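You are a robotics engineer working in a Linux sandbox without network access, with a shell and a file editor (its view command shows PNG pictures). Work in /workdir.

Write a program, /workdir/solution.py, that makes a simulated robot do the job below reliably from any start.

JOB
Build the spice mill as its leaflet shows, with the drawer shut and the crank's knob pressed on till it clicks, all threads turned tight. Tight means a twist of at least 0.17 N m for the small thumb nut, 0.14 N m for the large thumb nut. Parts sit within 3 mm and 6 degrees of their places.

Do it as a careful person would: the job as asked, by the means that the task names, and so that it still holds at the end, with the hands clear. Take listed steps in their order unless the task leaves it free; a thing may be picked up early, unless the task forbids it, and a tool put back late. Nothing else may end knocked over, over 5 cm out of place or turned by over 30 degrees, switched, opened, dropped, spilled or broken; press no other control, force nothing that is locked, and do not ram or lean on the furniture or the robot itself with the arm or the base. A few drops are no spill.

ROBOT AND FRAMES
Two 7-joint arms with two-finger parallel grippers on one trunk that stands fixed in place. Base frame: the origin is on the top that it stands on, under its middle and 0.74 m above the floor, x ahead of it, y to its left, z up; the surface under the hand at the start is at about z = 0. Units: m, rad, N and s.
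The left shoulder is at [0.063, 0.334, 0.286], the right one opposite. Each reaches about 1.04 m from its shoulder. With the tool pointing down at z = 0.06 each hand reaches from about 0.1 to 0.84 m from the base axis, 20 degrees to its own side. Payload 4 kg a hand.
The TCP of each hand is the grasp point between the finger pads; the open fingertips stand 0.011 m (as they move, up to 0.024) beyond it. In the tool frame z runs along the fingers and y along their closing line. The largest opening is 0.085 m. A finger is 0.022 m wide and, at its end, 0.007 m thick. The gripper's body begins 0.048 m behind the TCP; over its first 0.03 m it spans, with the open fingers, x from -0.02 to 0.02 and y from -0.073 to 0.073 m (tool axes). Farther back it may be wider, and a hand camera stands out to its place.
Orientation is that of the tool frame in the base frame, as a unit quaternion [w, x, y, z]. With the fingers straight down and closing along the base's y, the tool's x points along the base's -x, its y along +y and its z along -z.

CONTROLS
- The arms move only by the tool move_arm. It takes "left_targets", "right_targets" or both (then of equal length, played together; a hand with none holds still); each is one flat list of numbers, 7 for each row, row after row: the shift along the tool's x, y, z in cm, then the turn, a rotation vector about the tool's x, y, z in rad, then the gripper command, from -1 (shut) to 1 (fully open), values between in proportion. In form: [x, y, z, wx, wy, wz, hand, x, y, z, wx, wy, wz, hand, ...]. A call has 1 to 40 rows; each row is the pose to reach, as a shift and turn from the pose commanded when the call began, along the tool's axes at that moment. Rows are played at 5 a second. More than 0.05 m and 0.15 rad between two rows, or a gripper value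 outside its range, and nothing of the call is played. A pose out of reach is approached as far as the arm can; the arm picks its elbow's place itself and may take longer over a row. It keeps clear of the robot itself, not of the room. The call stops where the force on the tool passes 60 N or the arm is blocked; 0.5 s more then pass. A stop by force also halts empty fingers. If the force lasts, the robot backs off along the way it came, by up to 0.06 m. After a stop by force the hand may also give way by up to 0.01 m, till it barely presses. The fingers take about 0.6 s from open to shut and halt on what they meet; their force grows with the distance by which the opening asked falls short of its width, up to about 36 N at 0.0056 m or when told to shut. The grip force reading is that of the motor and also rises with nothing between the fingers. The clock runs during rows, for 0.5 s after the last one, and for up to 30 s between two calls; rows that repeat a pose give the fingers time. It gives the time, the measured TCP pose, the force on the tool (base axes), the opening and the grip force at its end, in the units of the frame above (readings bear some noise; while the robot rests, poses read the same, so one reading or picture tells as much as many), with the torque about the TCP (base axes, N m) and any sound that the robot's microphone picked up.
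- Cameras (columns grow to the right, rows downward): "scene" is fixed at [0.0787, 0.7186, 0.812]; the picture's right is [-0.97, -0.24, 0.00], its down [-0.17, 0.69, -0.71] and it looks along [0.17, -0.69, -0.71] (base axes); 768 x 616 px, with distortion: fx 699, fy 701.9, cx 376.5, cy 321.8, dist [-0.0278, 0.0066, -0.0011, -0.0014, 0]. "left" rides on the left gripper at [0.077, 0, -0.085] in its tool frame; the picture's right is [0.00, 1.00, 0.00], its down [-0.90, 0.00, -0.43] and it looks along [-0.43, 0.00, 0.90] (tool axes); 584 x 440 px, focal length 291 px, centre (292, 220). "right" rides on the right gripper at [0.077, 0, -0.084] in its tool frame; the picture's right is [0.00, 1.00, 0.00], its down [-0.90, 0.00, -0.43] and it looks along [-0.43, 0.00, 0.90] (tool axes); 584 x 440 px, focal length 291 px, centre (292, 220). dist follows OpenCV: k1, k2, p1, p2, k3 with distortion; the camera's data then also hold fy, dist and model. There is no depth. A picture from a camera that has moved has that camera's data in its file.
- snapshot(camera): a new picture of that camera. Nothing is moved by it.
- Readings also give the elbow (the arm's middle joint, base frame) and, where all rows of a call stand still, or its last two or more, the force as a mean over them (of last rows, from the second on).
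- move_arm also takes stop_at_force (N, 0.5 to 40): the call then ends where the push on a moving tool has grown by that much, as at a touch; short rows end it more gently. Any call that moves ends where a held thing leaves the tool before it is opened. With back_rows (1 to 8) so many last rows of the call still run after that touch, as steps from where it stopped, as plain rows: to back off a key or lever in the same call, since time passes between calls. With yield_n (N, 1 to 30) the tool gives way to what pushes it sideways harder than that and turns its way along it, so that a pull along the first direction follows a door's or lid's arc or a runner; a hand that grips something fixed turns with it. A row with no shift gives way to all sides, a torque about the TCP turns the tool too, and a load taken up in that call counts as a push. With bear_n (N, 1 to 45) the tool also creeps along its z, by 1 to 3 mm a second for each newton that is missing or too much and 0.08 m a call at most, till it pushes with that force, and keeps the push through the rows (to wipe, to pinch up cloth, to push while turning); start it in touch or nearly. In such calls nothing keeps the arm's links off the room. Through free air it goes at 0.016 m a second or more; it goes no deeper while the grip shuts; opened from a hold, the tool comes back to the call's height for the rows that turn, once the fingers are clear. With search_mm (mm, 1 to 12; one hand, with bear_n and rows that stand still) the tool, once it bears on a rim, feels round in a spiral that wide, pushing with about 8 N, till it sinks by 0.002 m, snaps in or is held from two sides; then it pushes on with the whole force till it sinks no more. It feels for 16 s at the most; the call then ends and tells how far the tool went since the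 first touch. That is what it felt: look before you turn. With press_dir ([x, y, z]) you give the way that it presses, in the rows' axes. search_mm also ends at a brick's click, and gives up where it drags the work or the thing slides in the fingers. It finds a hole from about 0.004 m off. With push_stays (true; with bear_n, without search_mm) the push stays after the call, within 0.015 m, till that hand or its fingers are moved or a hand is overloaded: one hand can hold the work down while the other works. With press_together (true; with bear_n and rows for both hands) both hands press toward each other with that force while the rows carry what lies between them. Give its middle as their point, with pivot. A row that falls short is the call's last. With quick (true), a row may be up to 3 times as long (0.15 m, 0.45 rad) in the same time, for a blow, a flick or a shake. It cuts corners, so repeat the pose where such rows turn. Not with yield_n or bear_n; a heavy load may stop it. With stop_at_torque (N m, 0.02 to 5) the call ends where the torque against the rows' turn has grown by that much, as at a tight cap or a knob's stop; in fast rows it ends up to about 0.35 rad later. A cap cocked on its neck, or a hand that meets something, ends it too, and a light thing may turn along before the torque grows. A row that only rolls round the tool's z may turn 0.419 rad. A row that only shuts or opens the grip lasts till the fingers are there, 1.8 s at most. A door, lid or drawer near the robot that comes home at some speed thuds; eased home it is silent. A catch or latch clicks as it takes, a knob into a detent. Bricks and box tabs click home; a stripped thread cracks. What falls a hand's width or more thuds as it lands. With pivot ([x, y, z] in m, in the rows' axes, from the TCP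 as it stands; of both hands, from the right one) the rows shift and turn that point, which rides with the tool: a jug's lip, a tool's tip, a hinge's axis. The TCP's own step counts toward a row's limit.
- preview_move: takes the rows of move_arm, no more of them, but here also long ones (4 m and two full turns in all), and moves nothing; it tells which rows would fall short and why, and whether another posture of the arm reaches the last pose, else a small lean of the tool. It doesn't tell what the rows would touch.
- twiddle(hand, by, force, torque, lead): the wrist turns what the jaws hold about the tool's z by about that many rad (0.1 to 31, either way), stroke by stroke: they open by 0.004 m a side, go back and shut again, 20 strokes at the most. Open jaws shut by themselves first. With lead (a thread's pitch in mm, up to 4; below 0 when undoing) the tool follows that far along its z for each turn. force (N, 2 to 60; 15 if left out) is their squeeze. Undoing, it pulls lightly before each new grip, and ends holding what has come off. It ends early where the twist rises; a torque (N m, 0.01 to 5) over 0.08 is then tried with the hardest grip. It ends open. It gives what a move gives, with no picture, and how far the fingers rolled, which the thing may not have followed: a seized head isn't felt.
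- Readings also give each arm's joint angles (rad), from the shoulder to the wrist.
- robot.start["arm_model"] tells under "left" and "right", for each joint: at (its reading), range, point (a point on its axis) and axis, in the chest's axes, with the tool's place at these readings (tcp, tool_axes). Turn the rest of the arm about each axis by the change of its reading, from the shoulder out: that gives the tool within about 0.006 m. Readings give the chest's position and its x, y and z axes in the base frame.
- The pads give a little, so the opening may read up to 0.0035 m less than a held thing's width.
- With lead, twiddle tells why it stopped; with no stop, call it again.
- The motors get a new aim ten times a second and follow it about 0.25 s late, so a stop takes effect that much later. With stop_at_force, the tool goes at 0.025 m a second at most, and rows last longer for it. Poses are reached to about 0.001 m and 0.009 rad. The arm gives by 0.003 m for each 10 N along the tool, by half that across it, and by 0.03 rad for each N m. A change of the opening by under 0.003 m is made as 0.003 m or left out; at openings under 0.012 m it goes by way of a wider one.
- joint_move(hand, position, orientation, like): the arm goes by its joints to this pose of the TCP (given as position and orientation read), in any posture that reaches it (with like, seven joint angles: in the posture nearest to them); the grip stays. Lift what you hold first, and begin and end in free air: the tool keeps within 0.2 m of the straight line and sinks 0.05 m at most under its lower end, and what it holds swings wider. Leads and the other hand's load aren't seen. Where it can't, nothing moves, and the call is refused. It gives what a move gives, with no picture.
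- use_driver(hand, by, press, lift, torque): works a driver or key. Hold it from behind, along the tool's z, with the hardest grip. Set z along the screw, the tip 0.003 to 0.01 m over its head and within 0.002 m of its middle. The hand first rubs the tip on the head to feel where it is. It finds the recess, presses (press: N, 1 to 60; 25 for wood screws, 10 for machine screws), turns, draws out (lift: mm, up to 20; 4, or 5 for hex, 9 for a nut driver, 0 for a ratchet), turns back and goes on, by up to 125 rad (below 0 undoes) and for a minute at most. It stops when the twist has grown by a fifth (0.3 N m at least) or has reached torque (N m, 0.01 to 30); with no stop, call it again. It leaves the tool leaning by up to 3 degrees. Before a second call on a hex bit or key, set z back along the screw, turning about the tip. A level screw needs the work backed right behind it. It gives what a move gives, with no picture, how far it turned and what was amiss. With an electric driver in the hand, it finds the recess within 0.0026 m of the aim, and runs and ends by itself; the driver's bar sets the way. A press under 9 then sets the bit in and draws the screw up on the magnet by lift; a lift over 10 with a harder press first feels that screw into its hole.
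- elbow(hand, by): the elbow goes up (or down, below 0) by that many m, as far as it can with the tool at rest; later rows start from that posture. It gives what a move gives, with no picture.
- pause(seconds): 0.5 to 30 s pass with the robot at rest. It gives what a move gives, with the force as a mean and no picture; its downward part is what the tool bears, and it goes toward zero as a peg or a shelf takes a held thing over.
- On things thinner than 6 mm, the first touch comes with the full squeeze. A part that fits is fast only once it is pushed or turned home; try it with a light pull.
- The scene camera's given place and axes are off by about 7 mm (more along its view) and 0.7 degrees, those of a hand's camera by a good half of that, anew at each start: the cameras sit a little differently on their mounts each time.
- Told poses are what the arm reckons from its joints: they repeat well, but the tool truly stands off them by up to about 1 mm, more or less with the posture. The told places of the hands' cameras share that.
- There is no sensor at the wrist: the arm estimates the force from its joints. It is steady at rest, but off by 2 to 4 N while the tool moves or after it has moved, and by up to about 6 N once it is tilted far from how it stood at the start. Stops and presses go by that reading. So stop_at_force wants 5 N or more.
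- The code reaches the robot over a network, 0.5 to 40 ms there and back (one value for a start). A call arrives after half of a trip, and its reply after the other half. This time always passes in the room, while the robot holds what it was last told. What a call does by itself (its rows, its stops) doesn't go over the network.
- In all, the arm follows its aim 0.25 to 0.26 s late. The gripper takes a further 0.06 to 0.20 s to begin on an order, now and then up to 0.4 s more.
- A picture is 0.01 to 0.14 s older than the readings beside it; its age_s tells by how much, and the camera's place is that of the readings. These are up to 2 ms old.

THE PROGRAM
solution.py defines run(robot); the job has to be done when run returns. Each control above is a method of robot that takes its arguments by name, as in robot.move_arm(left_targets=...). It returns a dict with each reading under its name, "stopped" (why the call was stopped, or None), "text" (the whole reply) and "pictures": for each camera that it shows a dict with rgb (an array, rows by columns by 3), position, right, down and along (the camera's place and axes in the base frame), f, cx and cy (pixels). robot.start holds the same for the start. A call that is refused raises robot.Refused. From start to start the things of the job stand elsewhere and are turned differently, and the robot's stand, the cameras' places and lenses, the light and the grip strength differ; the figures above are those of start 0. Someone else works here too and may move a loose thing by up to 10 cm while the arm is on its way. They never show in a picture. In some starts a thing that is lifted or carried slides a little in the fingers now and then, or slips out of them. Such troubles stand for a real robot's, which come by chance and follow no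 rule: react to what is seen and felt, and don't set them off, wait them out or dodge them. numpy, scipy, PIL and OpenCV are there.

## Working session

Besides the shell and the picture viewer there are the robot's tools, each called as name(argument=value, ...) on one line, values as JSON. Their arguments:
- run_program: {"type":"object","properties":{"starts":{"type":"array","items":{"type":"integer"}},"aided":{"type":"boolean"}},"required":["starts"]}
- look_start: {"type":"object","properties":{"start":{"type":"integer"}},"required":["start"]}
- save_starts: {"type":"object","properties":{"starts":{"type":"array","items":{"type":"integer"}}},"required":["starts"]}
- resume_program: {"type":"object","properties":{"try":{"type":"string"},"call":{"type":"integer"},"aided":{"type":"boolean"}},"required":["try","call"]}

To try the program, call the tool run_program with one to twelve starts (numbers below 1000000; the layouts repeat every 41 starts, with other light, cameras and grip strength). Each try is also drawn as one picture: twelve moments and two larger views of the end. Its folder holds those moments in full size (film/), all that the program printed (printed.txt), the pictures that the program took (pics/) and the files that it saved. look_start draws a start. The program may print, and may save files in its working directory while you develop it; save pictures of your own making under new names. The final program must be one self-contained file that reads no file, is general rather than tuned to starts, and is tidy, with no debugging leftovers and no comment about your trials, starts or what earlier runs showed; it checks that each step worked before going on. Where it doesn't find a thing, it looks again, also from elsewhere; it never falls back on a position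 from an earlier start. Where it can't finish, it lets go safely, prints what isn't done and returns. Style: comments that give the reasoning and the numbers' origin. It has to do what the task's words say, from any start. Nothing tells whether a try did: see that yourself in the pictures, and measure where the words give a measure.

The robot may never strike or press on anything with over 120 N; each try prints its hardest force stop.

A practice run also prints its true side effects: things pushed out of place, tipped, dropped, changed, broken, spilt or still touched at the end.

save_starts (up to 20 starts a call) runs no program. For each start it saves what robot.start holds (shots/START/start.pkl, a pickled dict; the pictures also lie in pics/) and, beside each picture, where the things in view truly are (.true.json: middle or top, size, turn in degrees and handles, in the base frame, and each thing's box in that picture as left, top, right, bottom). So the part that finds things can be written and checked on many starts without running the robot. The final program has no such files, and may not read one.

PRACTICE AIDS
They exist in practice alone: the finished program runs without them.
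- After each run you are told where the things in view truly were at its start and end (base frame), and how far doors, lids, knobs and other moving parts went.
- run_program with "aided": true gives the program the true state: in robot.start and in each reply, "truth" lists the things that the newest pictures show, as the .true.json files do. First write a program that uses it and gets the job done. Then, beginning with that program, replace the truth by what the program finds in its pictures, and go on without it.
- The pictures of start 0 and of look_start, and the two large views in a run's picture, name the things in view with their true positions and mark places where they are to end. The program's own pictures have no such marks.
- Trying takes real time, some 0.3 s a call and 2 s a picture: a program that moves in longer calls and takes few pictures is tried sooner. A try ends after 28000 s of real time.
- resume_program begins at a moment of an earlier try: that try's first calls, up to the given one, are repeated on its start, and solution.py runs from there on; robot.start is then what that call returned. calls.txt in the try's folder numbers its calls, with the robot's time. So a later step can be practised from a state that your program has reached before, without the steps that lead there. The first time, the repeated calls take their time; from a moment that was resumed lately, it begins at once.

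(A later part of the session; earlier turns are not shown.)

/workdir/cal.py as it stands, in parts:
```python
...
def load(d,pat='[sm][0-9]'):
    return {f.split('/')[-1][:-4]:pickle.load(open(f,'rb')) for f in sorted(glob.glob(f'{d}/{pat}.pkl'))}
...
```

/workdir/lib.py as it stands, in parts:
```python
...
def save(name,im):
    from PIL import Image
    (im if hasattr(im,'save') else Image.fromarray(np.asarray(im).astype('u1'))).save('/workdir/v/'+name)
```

View /workdir/v/ev0.png

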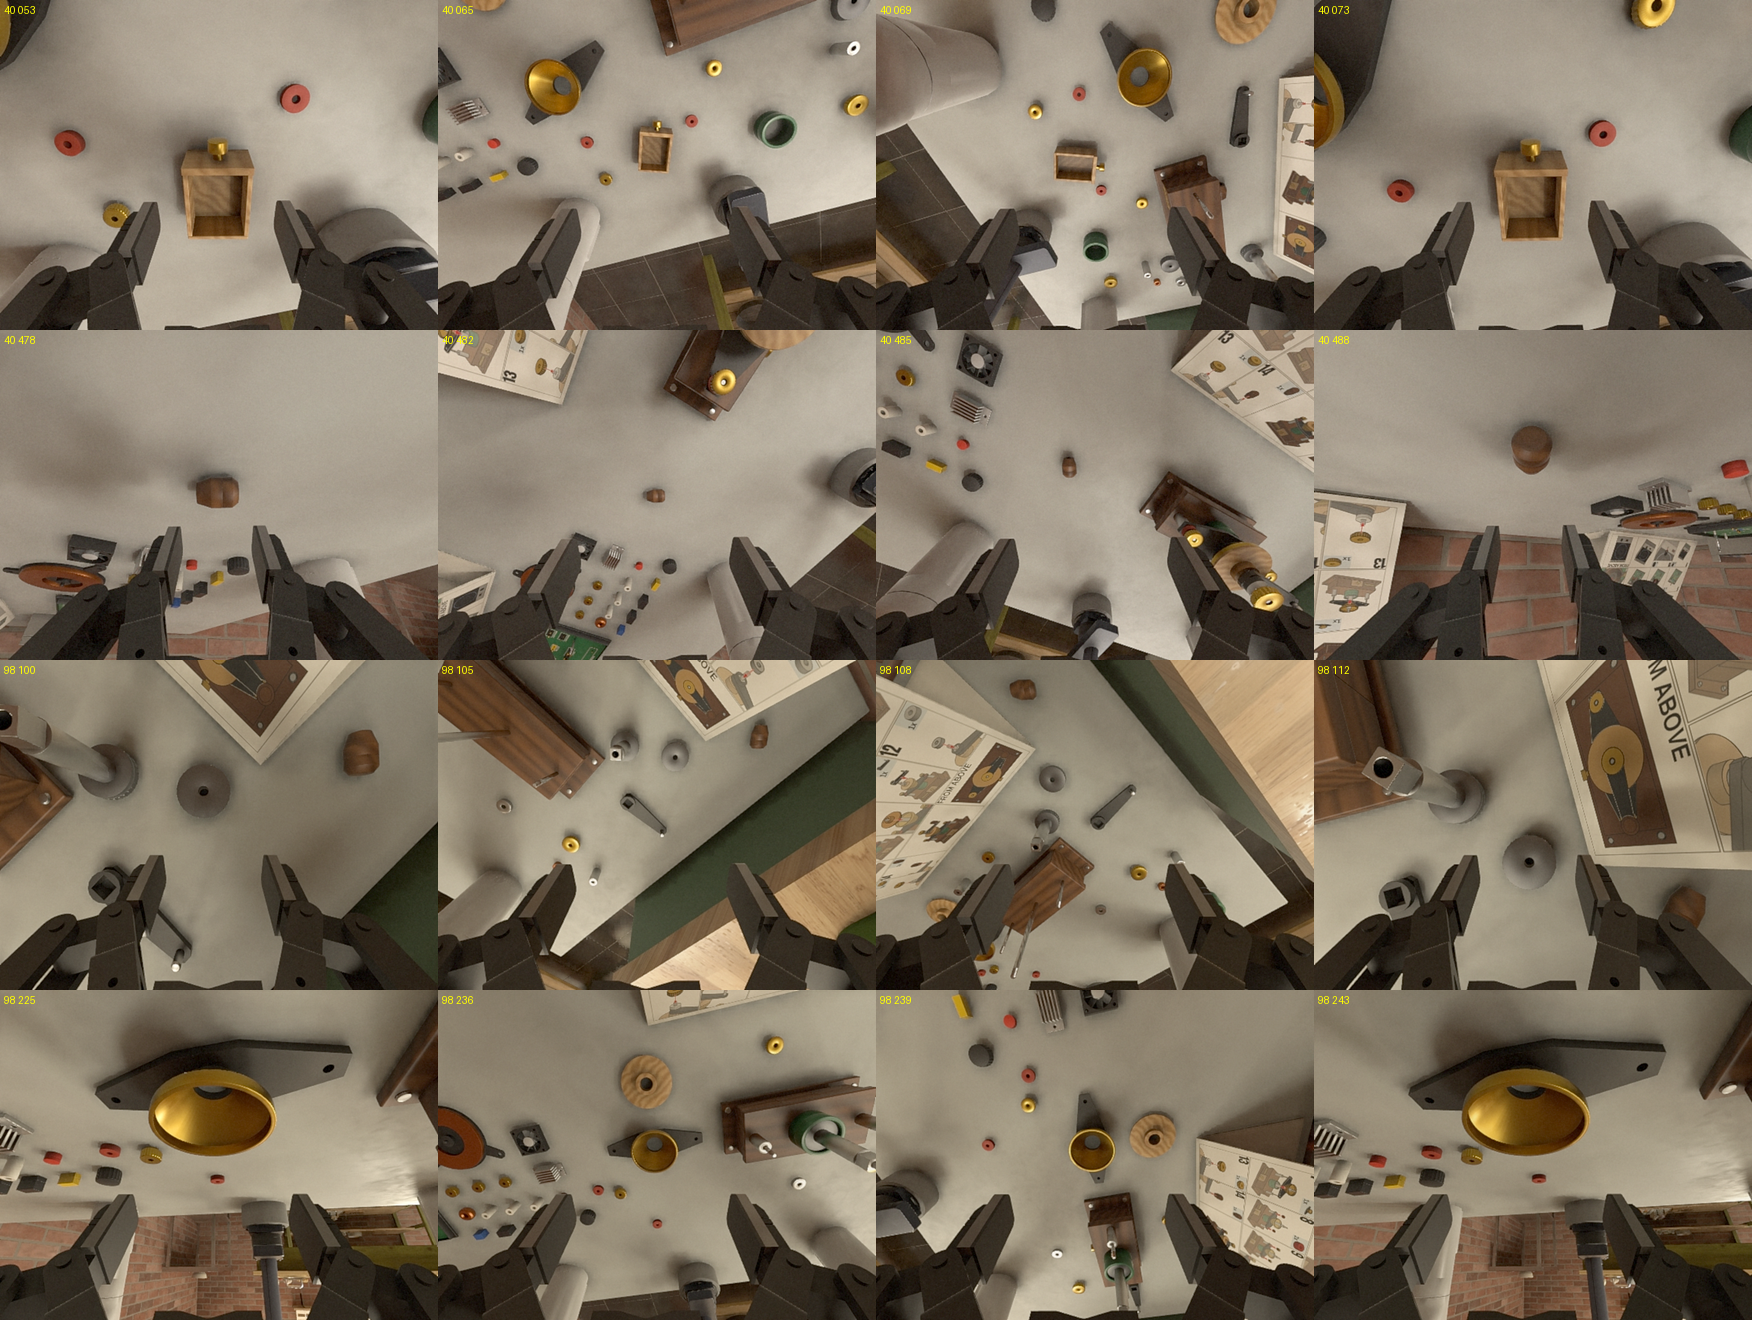

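View /workdir/v/ev1.png

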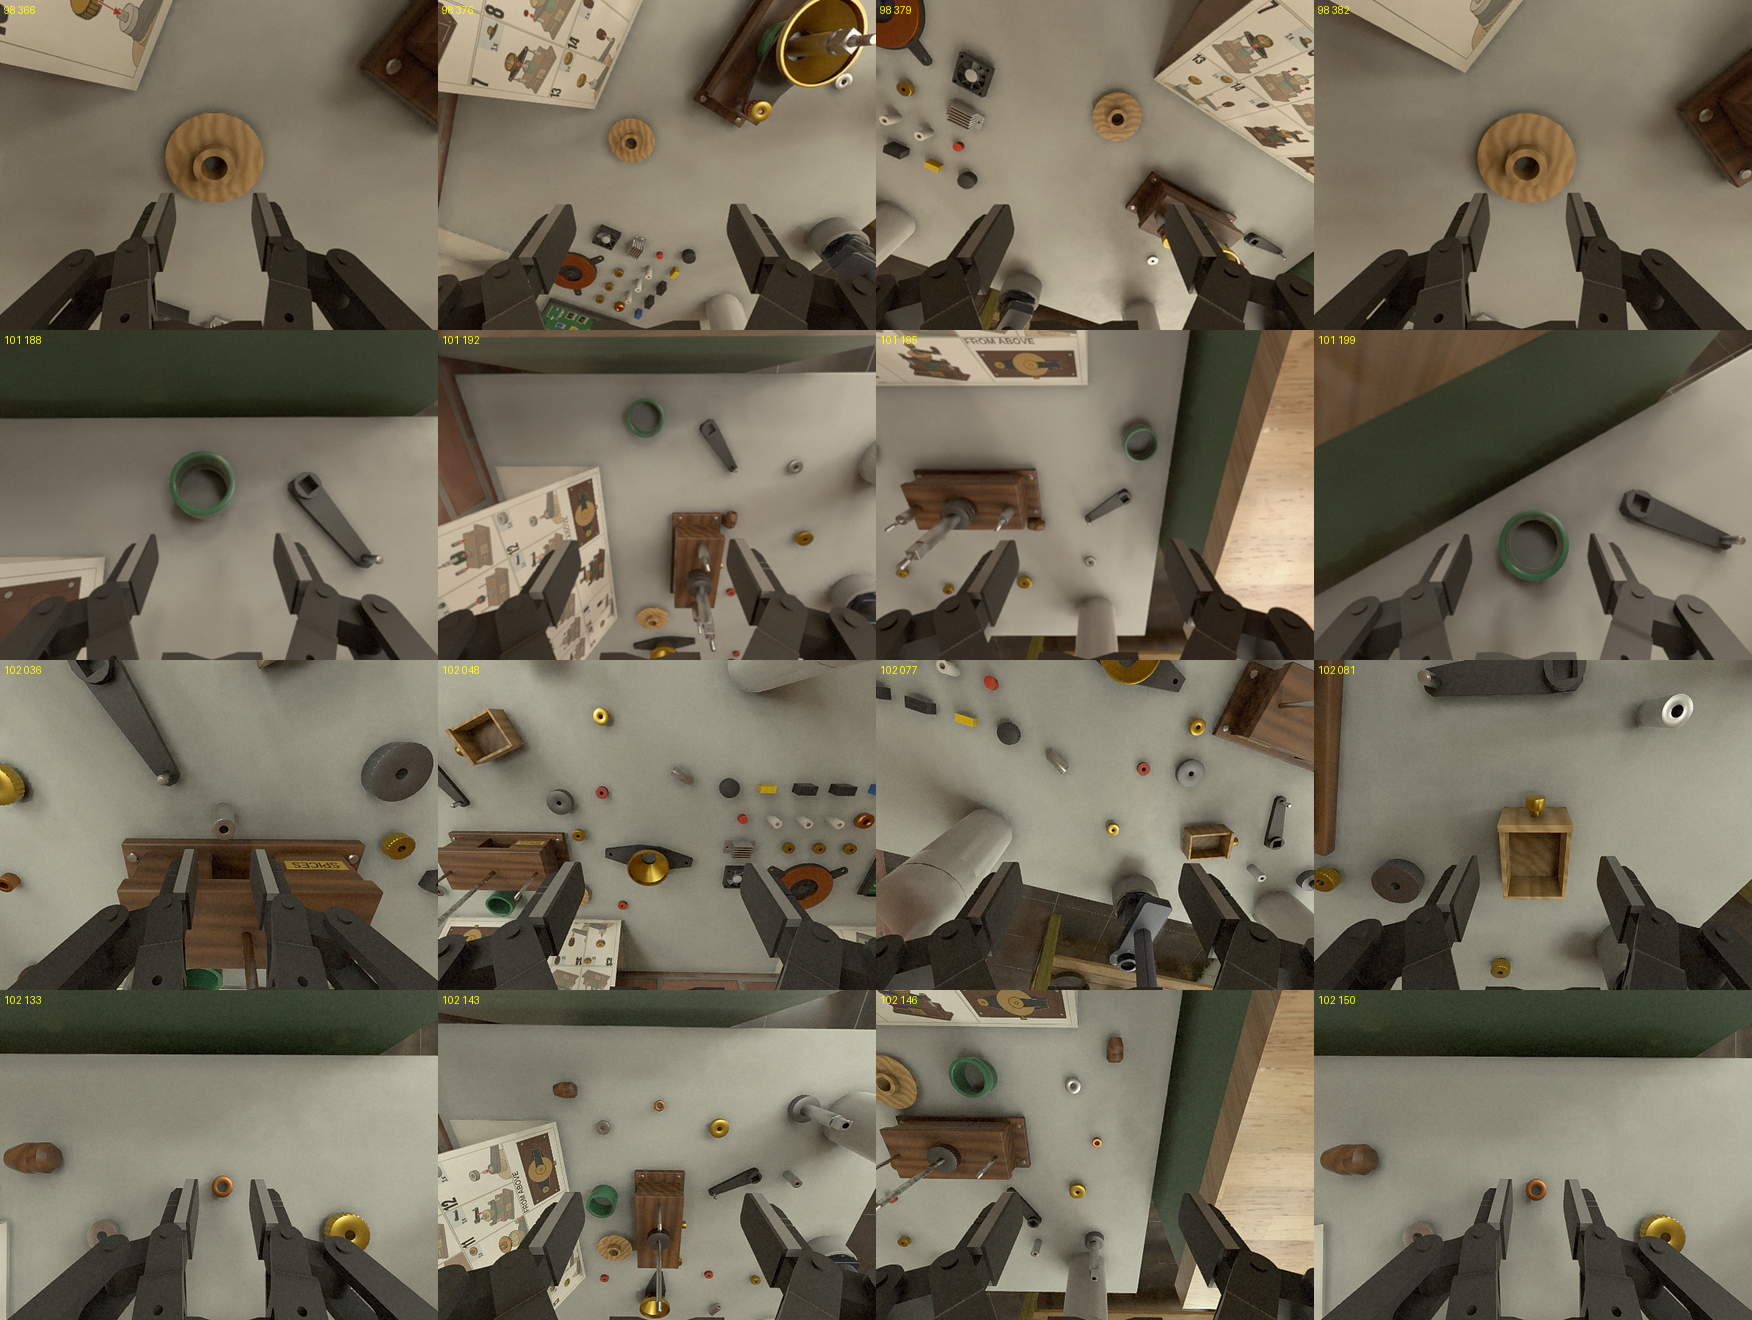

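View /workdir/v/ev2.png

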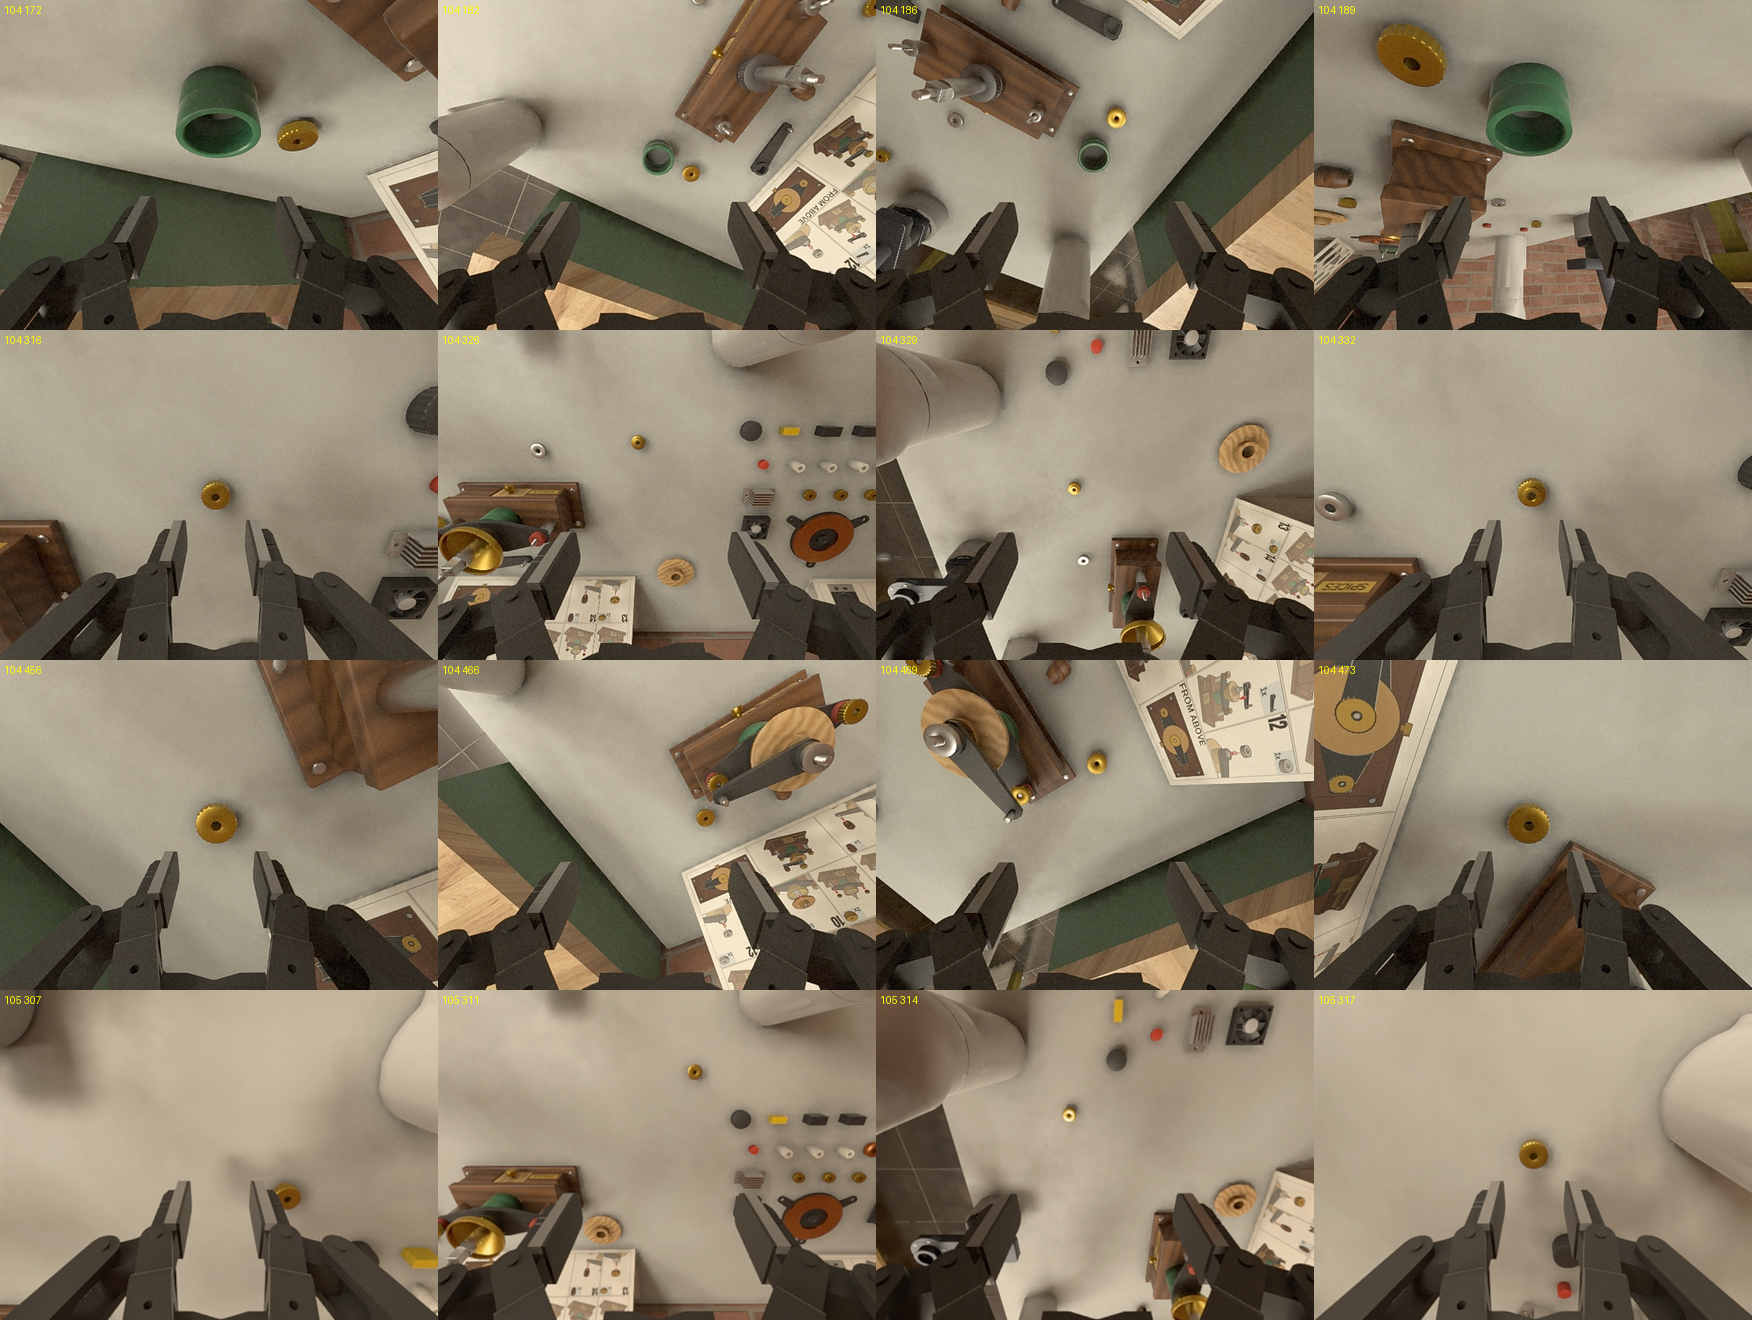

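```bash
cd /workdir; python - <<'E'
from PIL import Image,ImageDraw
import glob,numpy as np
d='runs/039_start97'
fs=sorted(glob.glob(d+'/pics/*_right.png'))[9:]
M=Image.new('RGB',(9*216,8*163))
for i,f in enumerate(fs[:72]):
    im=Image.open(f).convert('RGB');a=(np.asarray(im)/255.)**.7*255
    im=Image.fromarray(a.astype('u1')).crop((92,110,492,412)).resize((216,163),Image.LANCZOS);ImageDraw.Draw(im).text((4,4),f[-13:-10],fill=(255,255,0))
    M.paste(im,(i%9*216,i//9*163))
M.save('v/r97.png')
E
python lint.py 2>&1 | tail -5; grep -nE "open\(|pickle|\.load\(|truth|imread|imwrite" solution.py; grep -n "^import\|^from" solution.py; md5sum solution.py
```

```text
unused local way {'scene'}
unused local allows {'tool'}
unused local spiral {'distance'}
unused local spiral {'distance'}
long [] lines 2423 triple blank 0
8:import contextlib
9:import itertools
10:from functools import cached_property, lru_cache
12:import cv2
13:import numpy as np
14:from scipy.spatial import ConvexHull
15:from scipy.spatial.transform import Rotation
5f7d61bc9dadc7c39f7c59432cb1d06f  solution.py
```

View /workdir/v/r97.png

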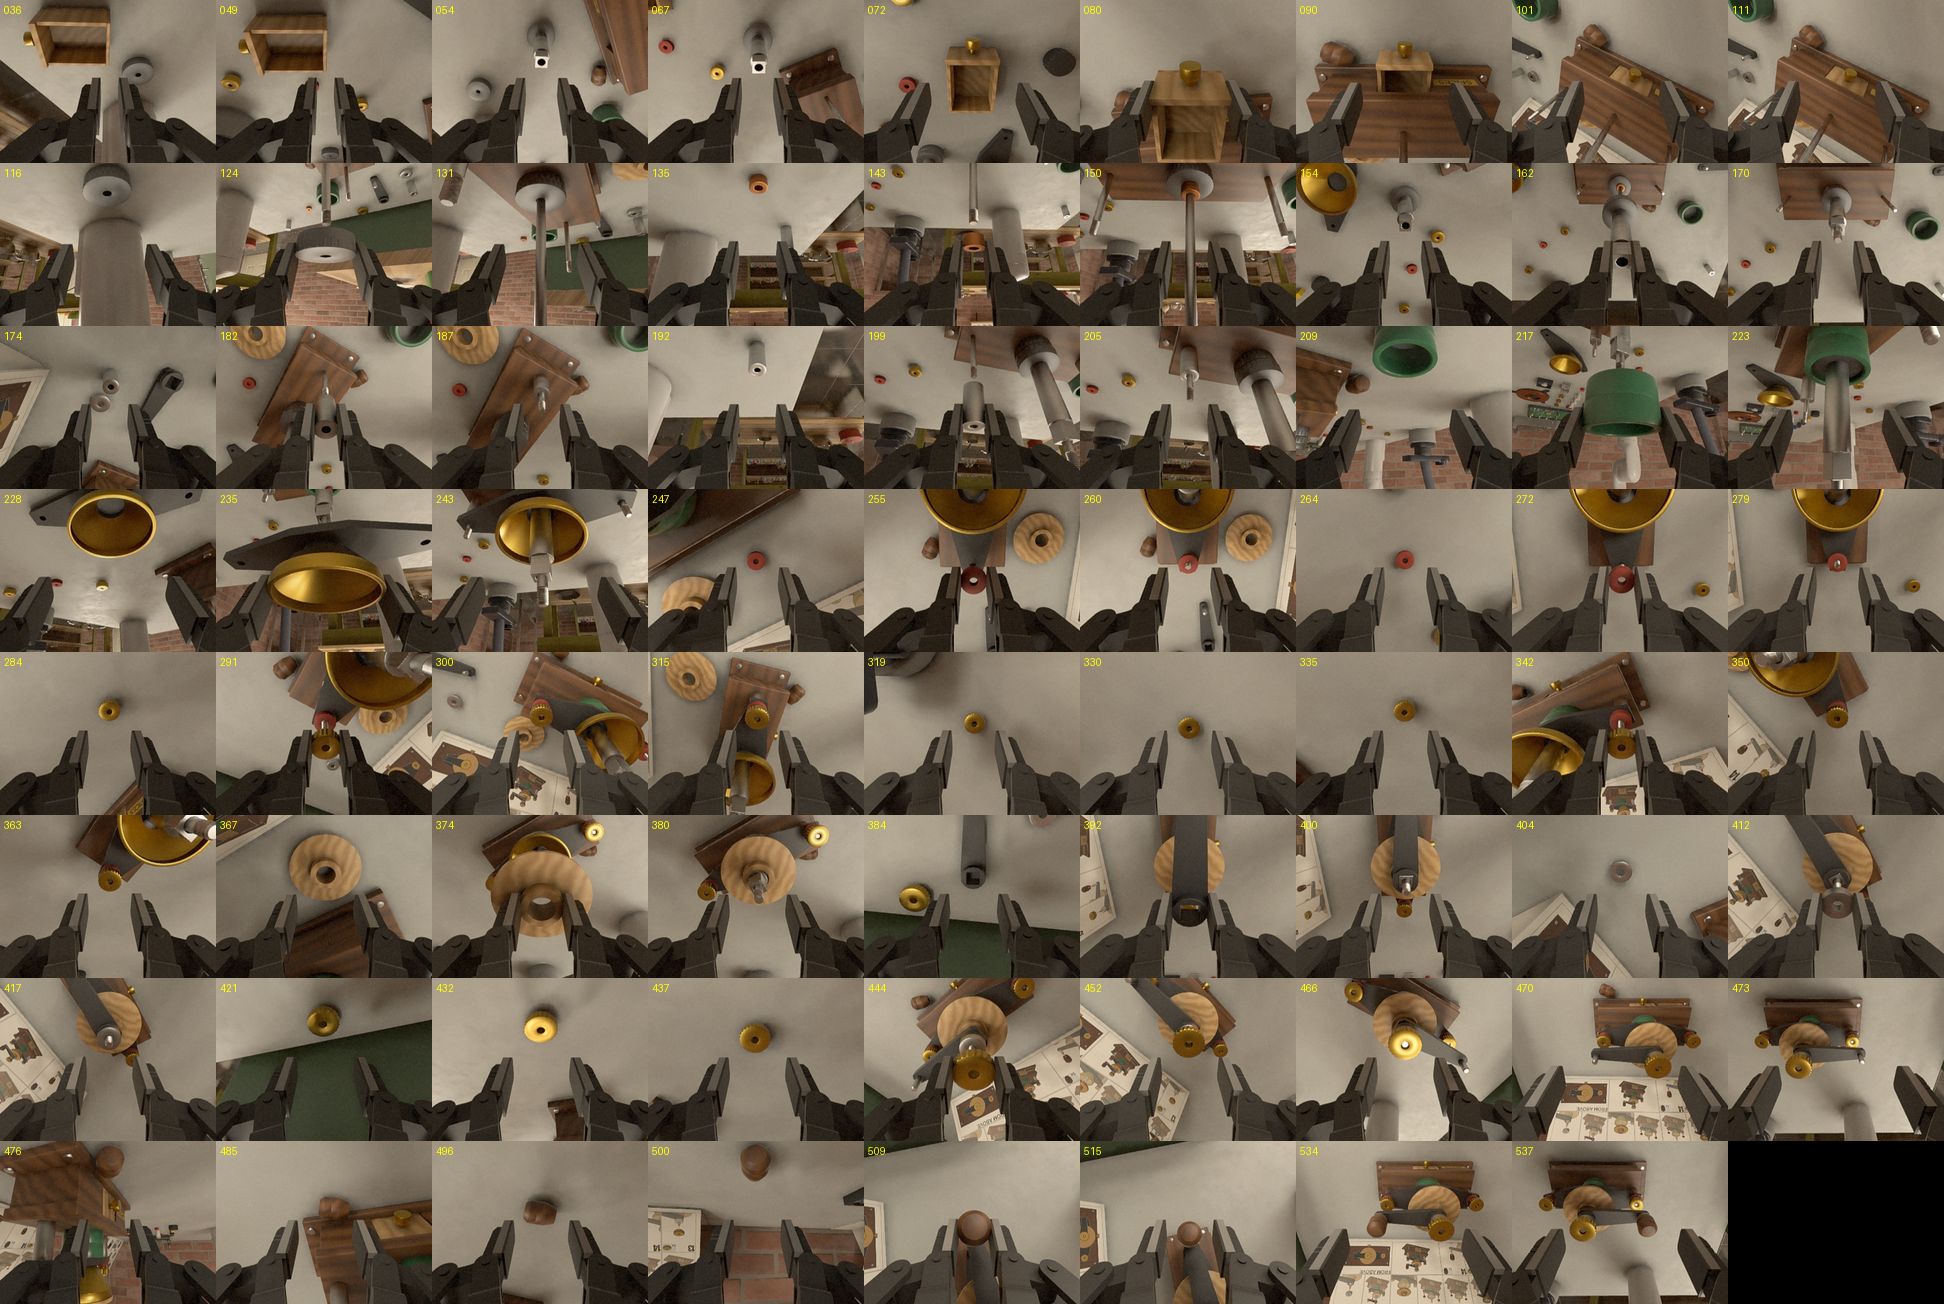

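```bash
cd /workdir; python - <<'E'
import glob,json,numpy as np,pickle
from PIL import Image,ImageDraw
starts=[40,97,98,99,100,101,102,103,104,105,106,107]
known={fs[0] for s,fs in pickle.load(open('v/ev.pkl','rb'))}
rows=[]
for s in starts:
    d=f'runs/039_start{s}'
    fs=sorted(glob.glob(d+'/pics/*_right.png'))[1:]
    seq=''.join(l.split()[3][0] for l in open(d+'/calls.txt')).split('s')
    n=0
    for i in range(8,len(fs)-1):
        if seq[i].endswith('jm'):
            n+=1
            if 'j' in seq[i+1]:
                print(s,fs[i][-13:-10],seq[i+1],'(search)' if fs[i] in known else '<-- other')
                if fs[i] not in known: rows.append((s,fs[i:i+3]))
    print(s,'picks',n,'long runs',[(fs[i][-13:-10],len(q)) for i,q in enumerate(seq[:-1]) if len(q)>11 and 't' not in q and i<len(fs)-2])
M=Image.new('RGB',(6*320,(len(rows)+1)//2*241))
for r,(s,g) in enumerate(rows):
    for c,f in enumerate(g):
        im=Image.open(f).convert('RGB');a=(np.asarray(im)/255.)**.7*255
        im=Image.fromarray(a.astype('u1')).crop((92,90,492,392)).resize((320,241),Image.LANCZOS);ImageDraw.Draw(im).text((4,4),f'{s} {f[-13:-10]}',fill=(255,255,0))
        M.paste(im,((r%2*3+c)*320,r//2*241))
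M.save('v/other.png')
E
```

```text
40 053 mmmmmmmmj (search)
40 picks 21 long runs []
97 476 mmmmmjm <-- other
97 picks 23 long runs []
98 091 mmmmmjm <-- other
98 100 mmj (search)
98 225 mmmmmmmmj (search)
98 366 mmmmmmmmj (search)
98 picks 24 long runs []
99 picks 21 long runs []
100 picks 19 long runs []
101 188 mmj (search)
101 picks 21 long runs []
102 036 mmmmmmmmj (search)
102 133 mmmmmmmj (search)
102 picks 22 long runs []
103 picks 20 long runs []
104 172 mmmmmmmmj (search)
104 316 mmmmmmmmj (search)
104 332 mjm <-- other
104 456 mmmmmmmmj (search)
104 picks 25 long runs []
105 263 mmmmmjm <-- other
105 307 mmj (search)
105 picks 21 long runs []
106 picks 18 long runs []
107 picks 17 long runs []
```

View /workdir/v/other.png

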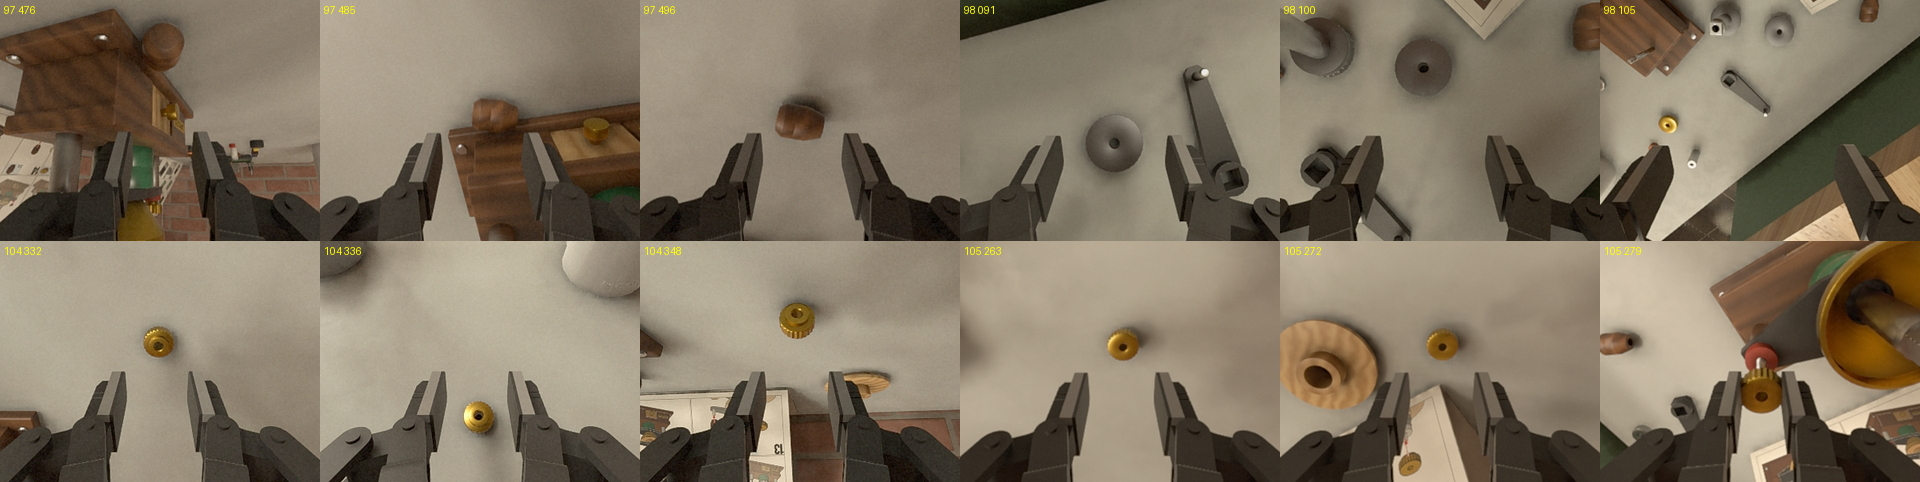

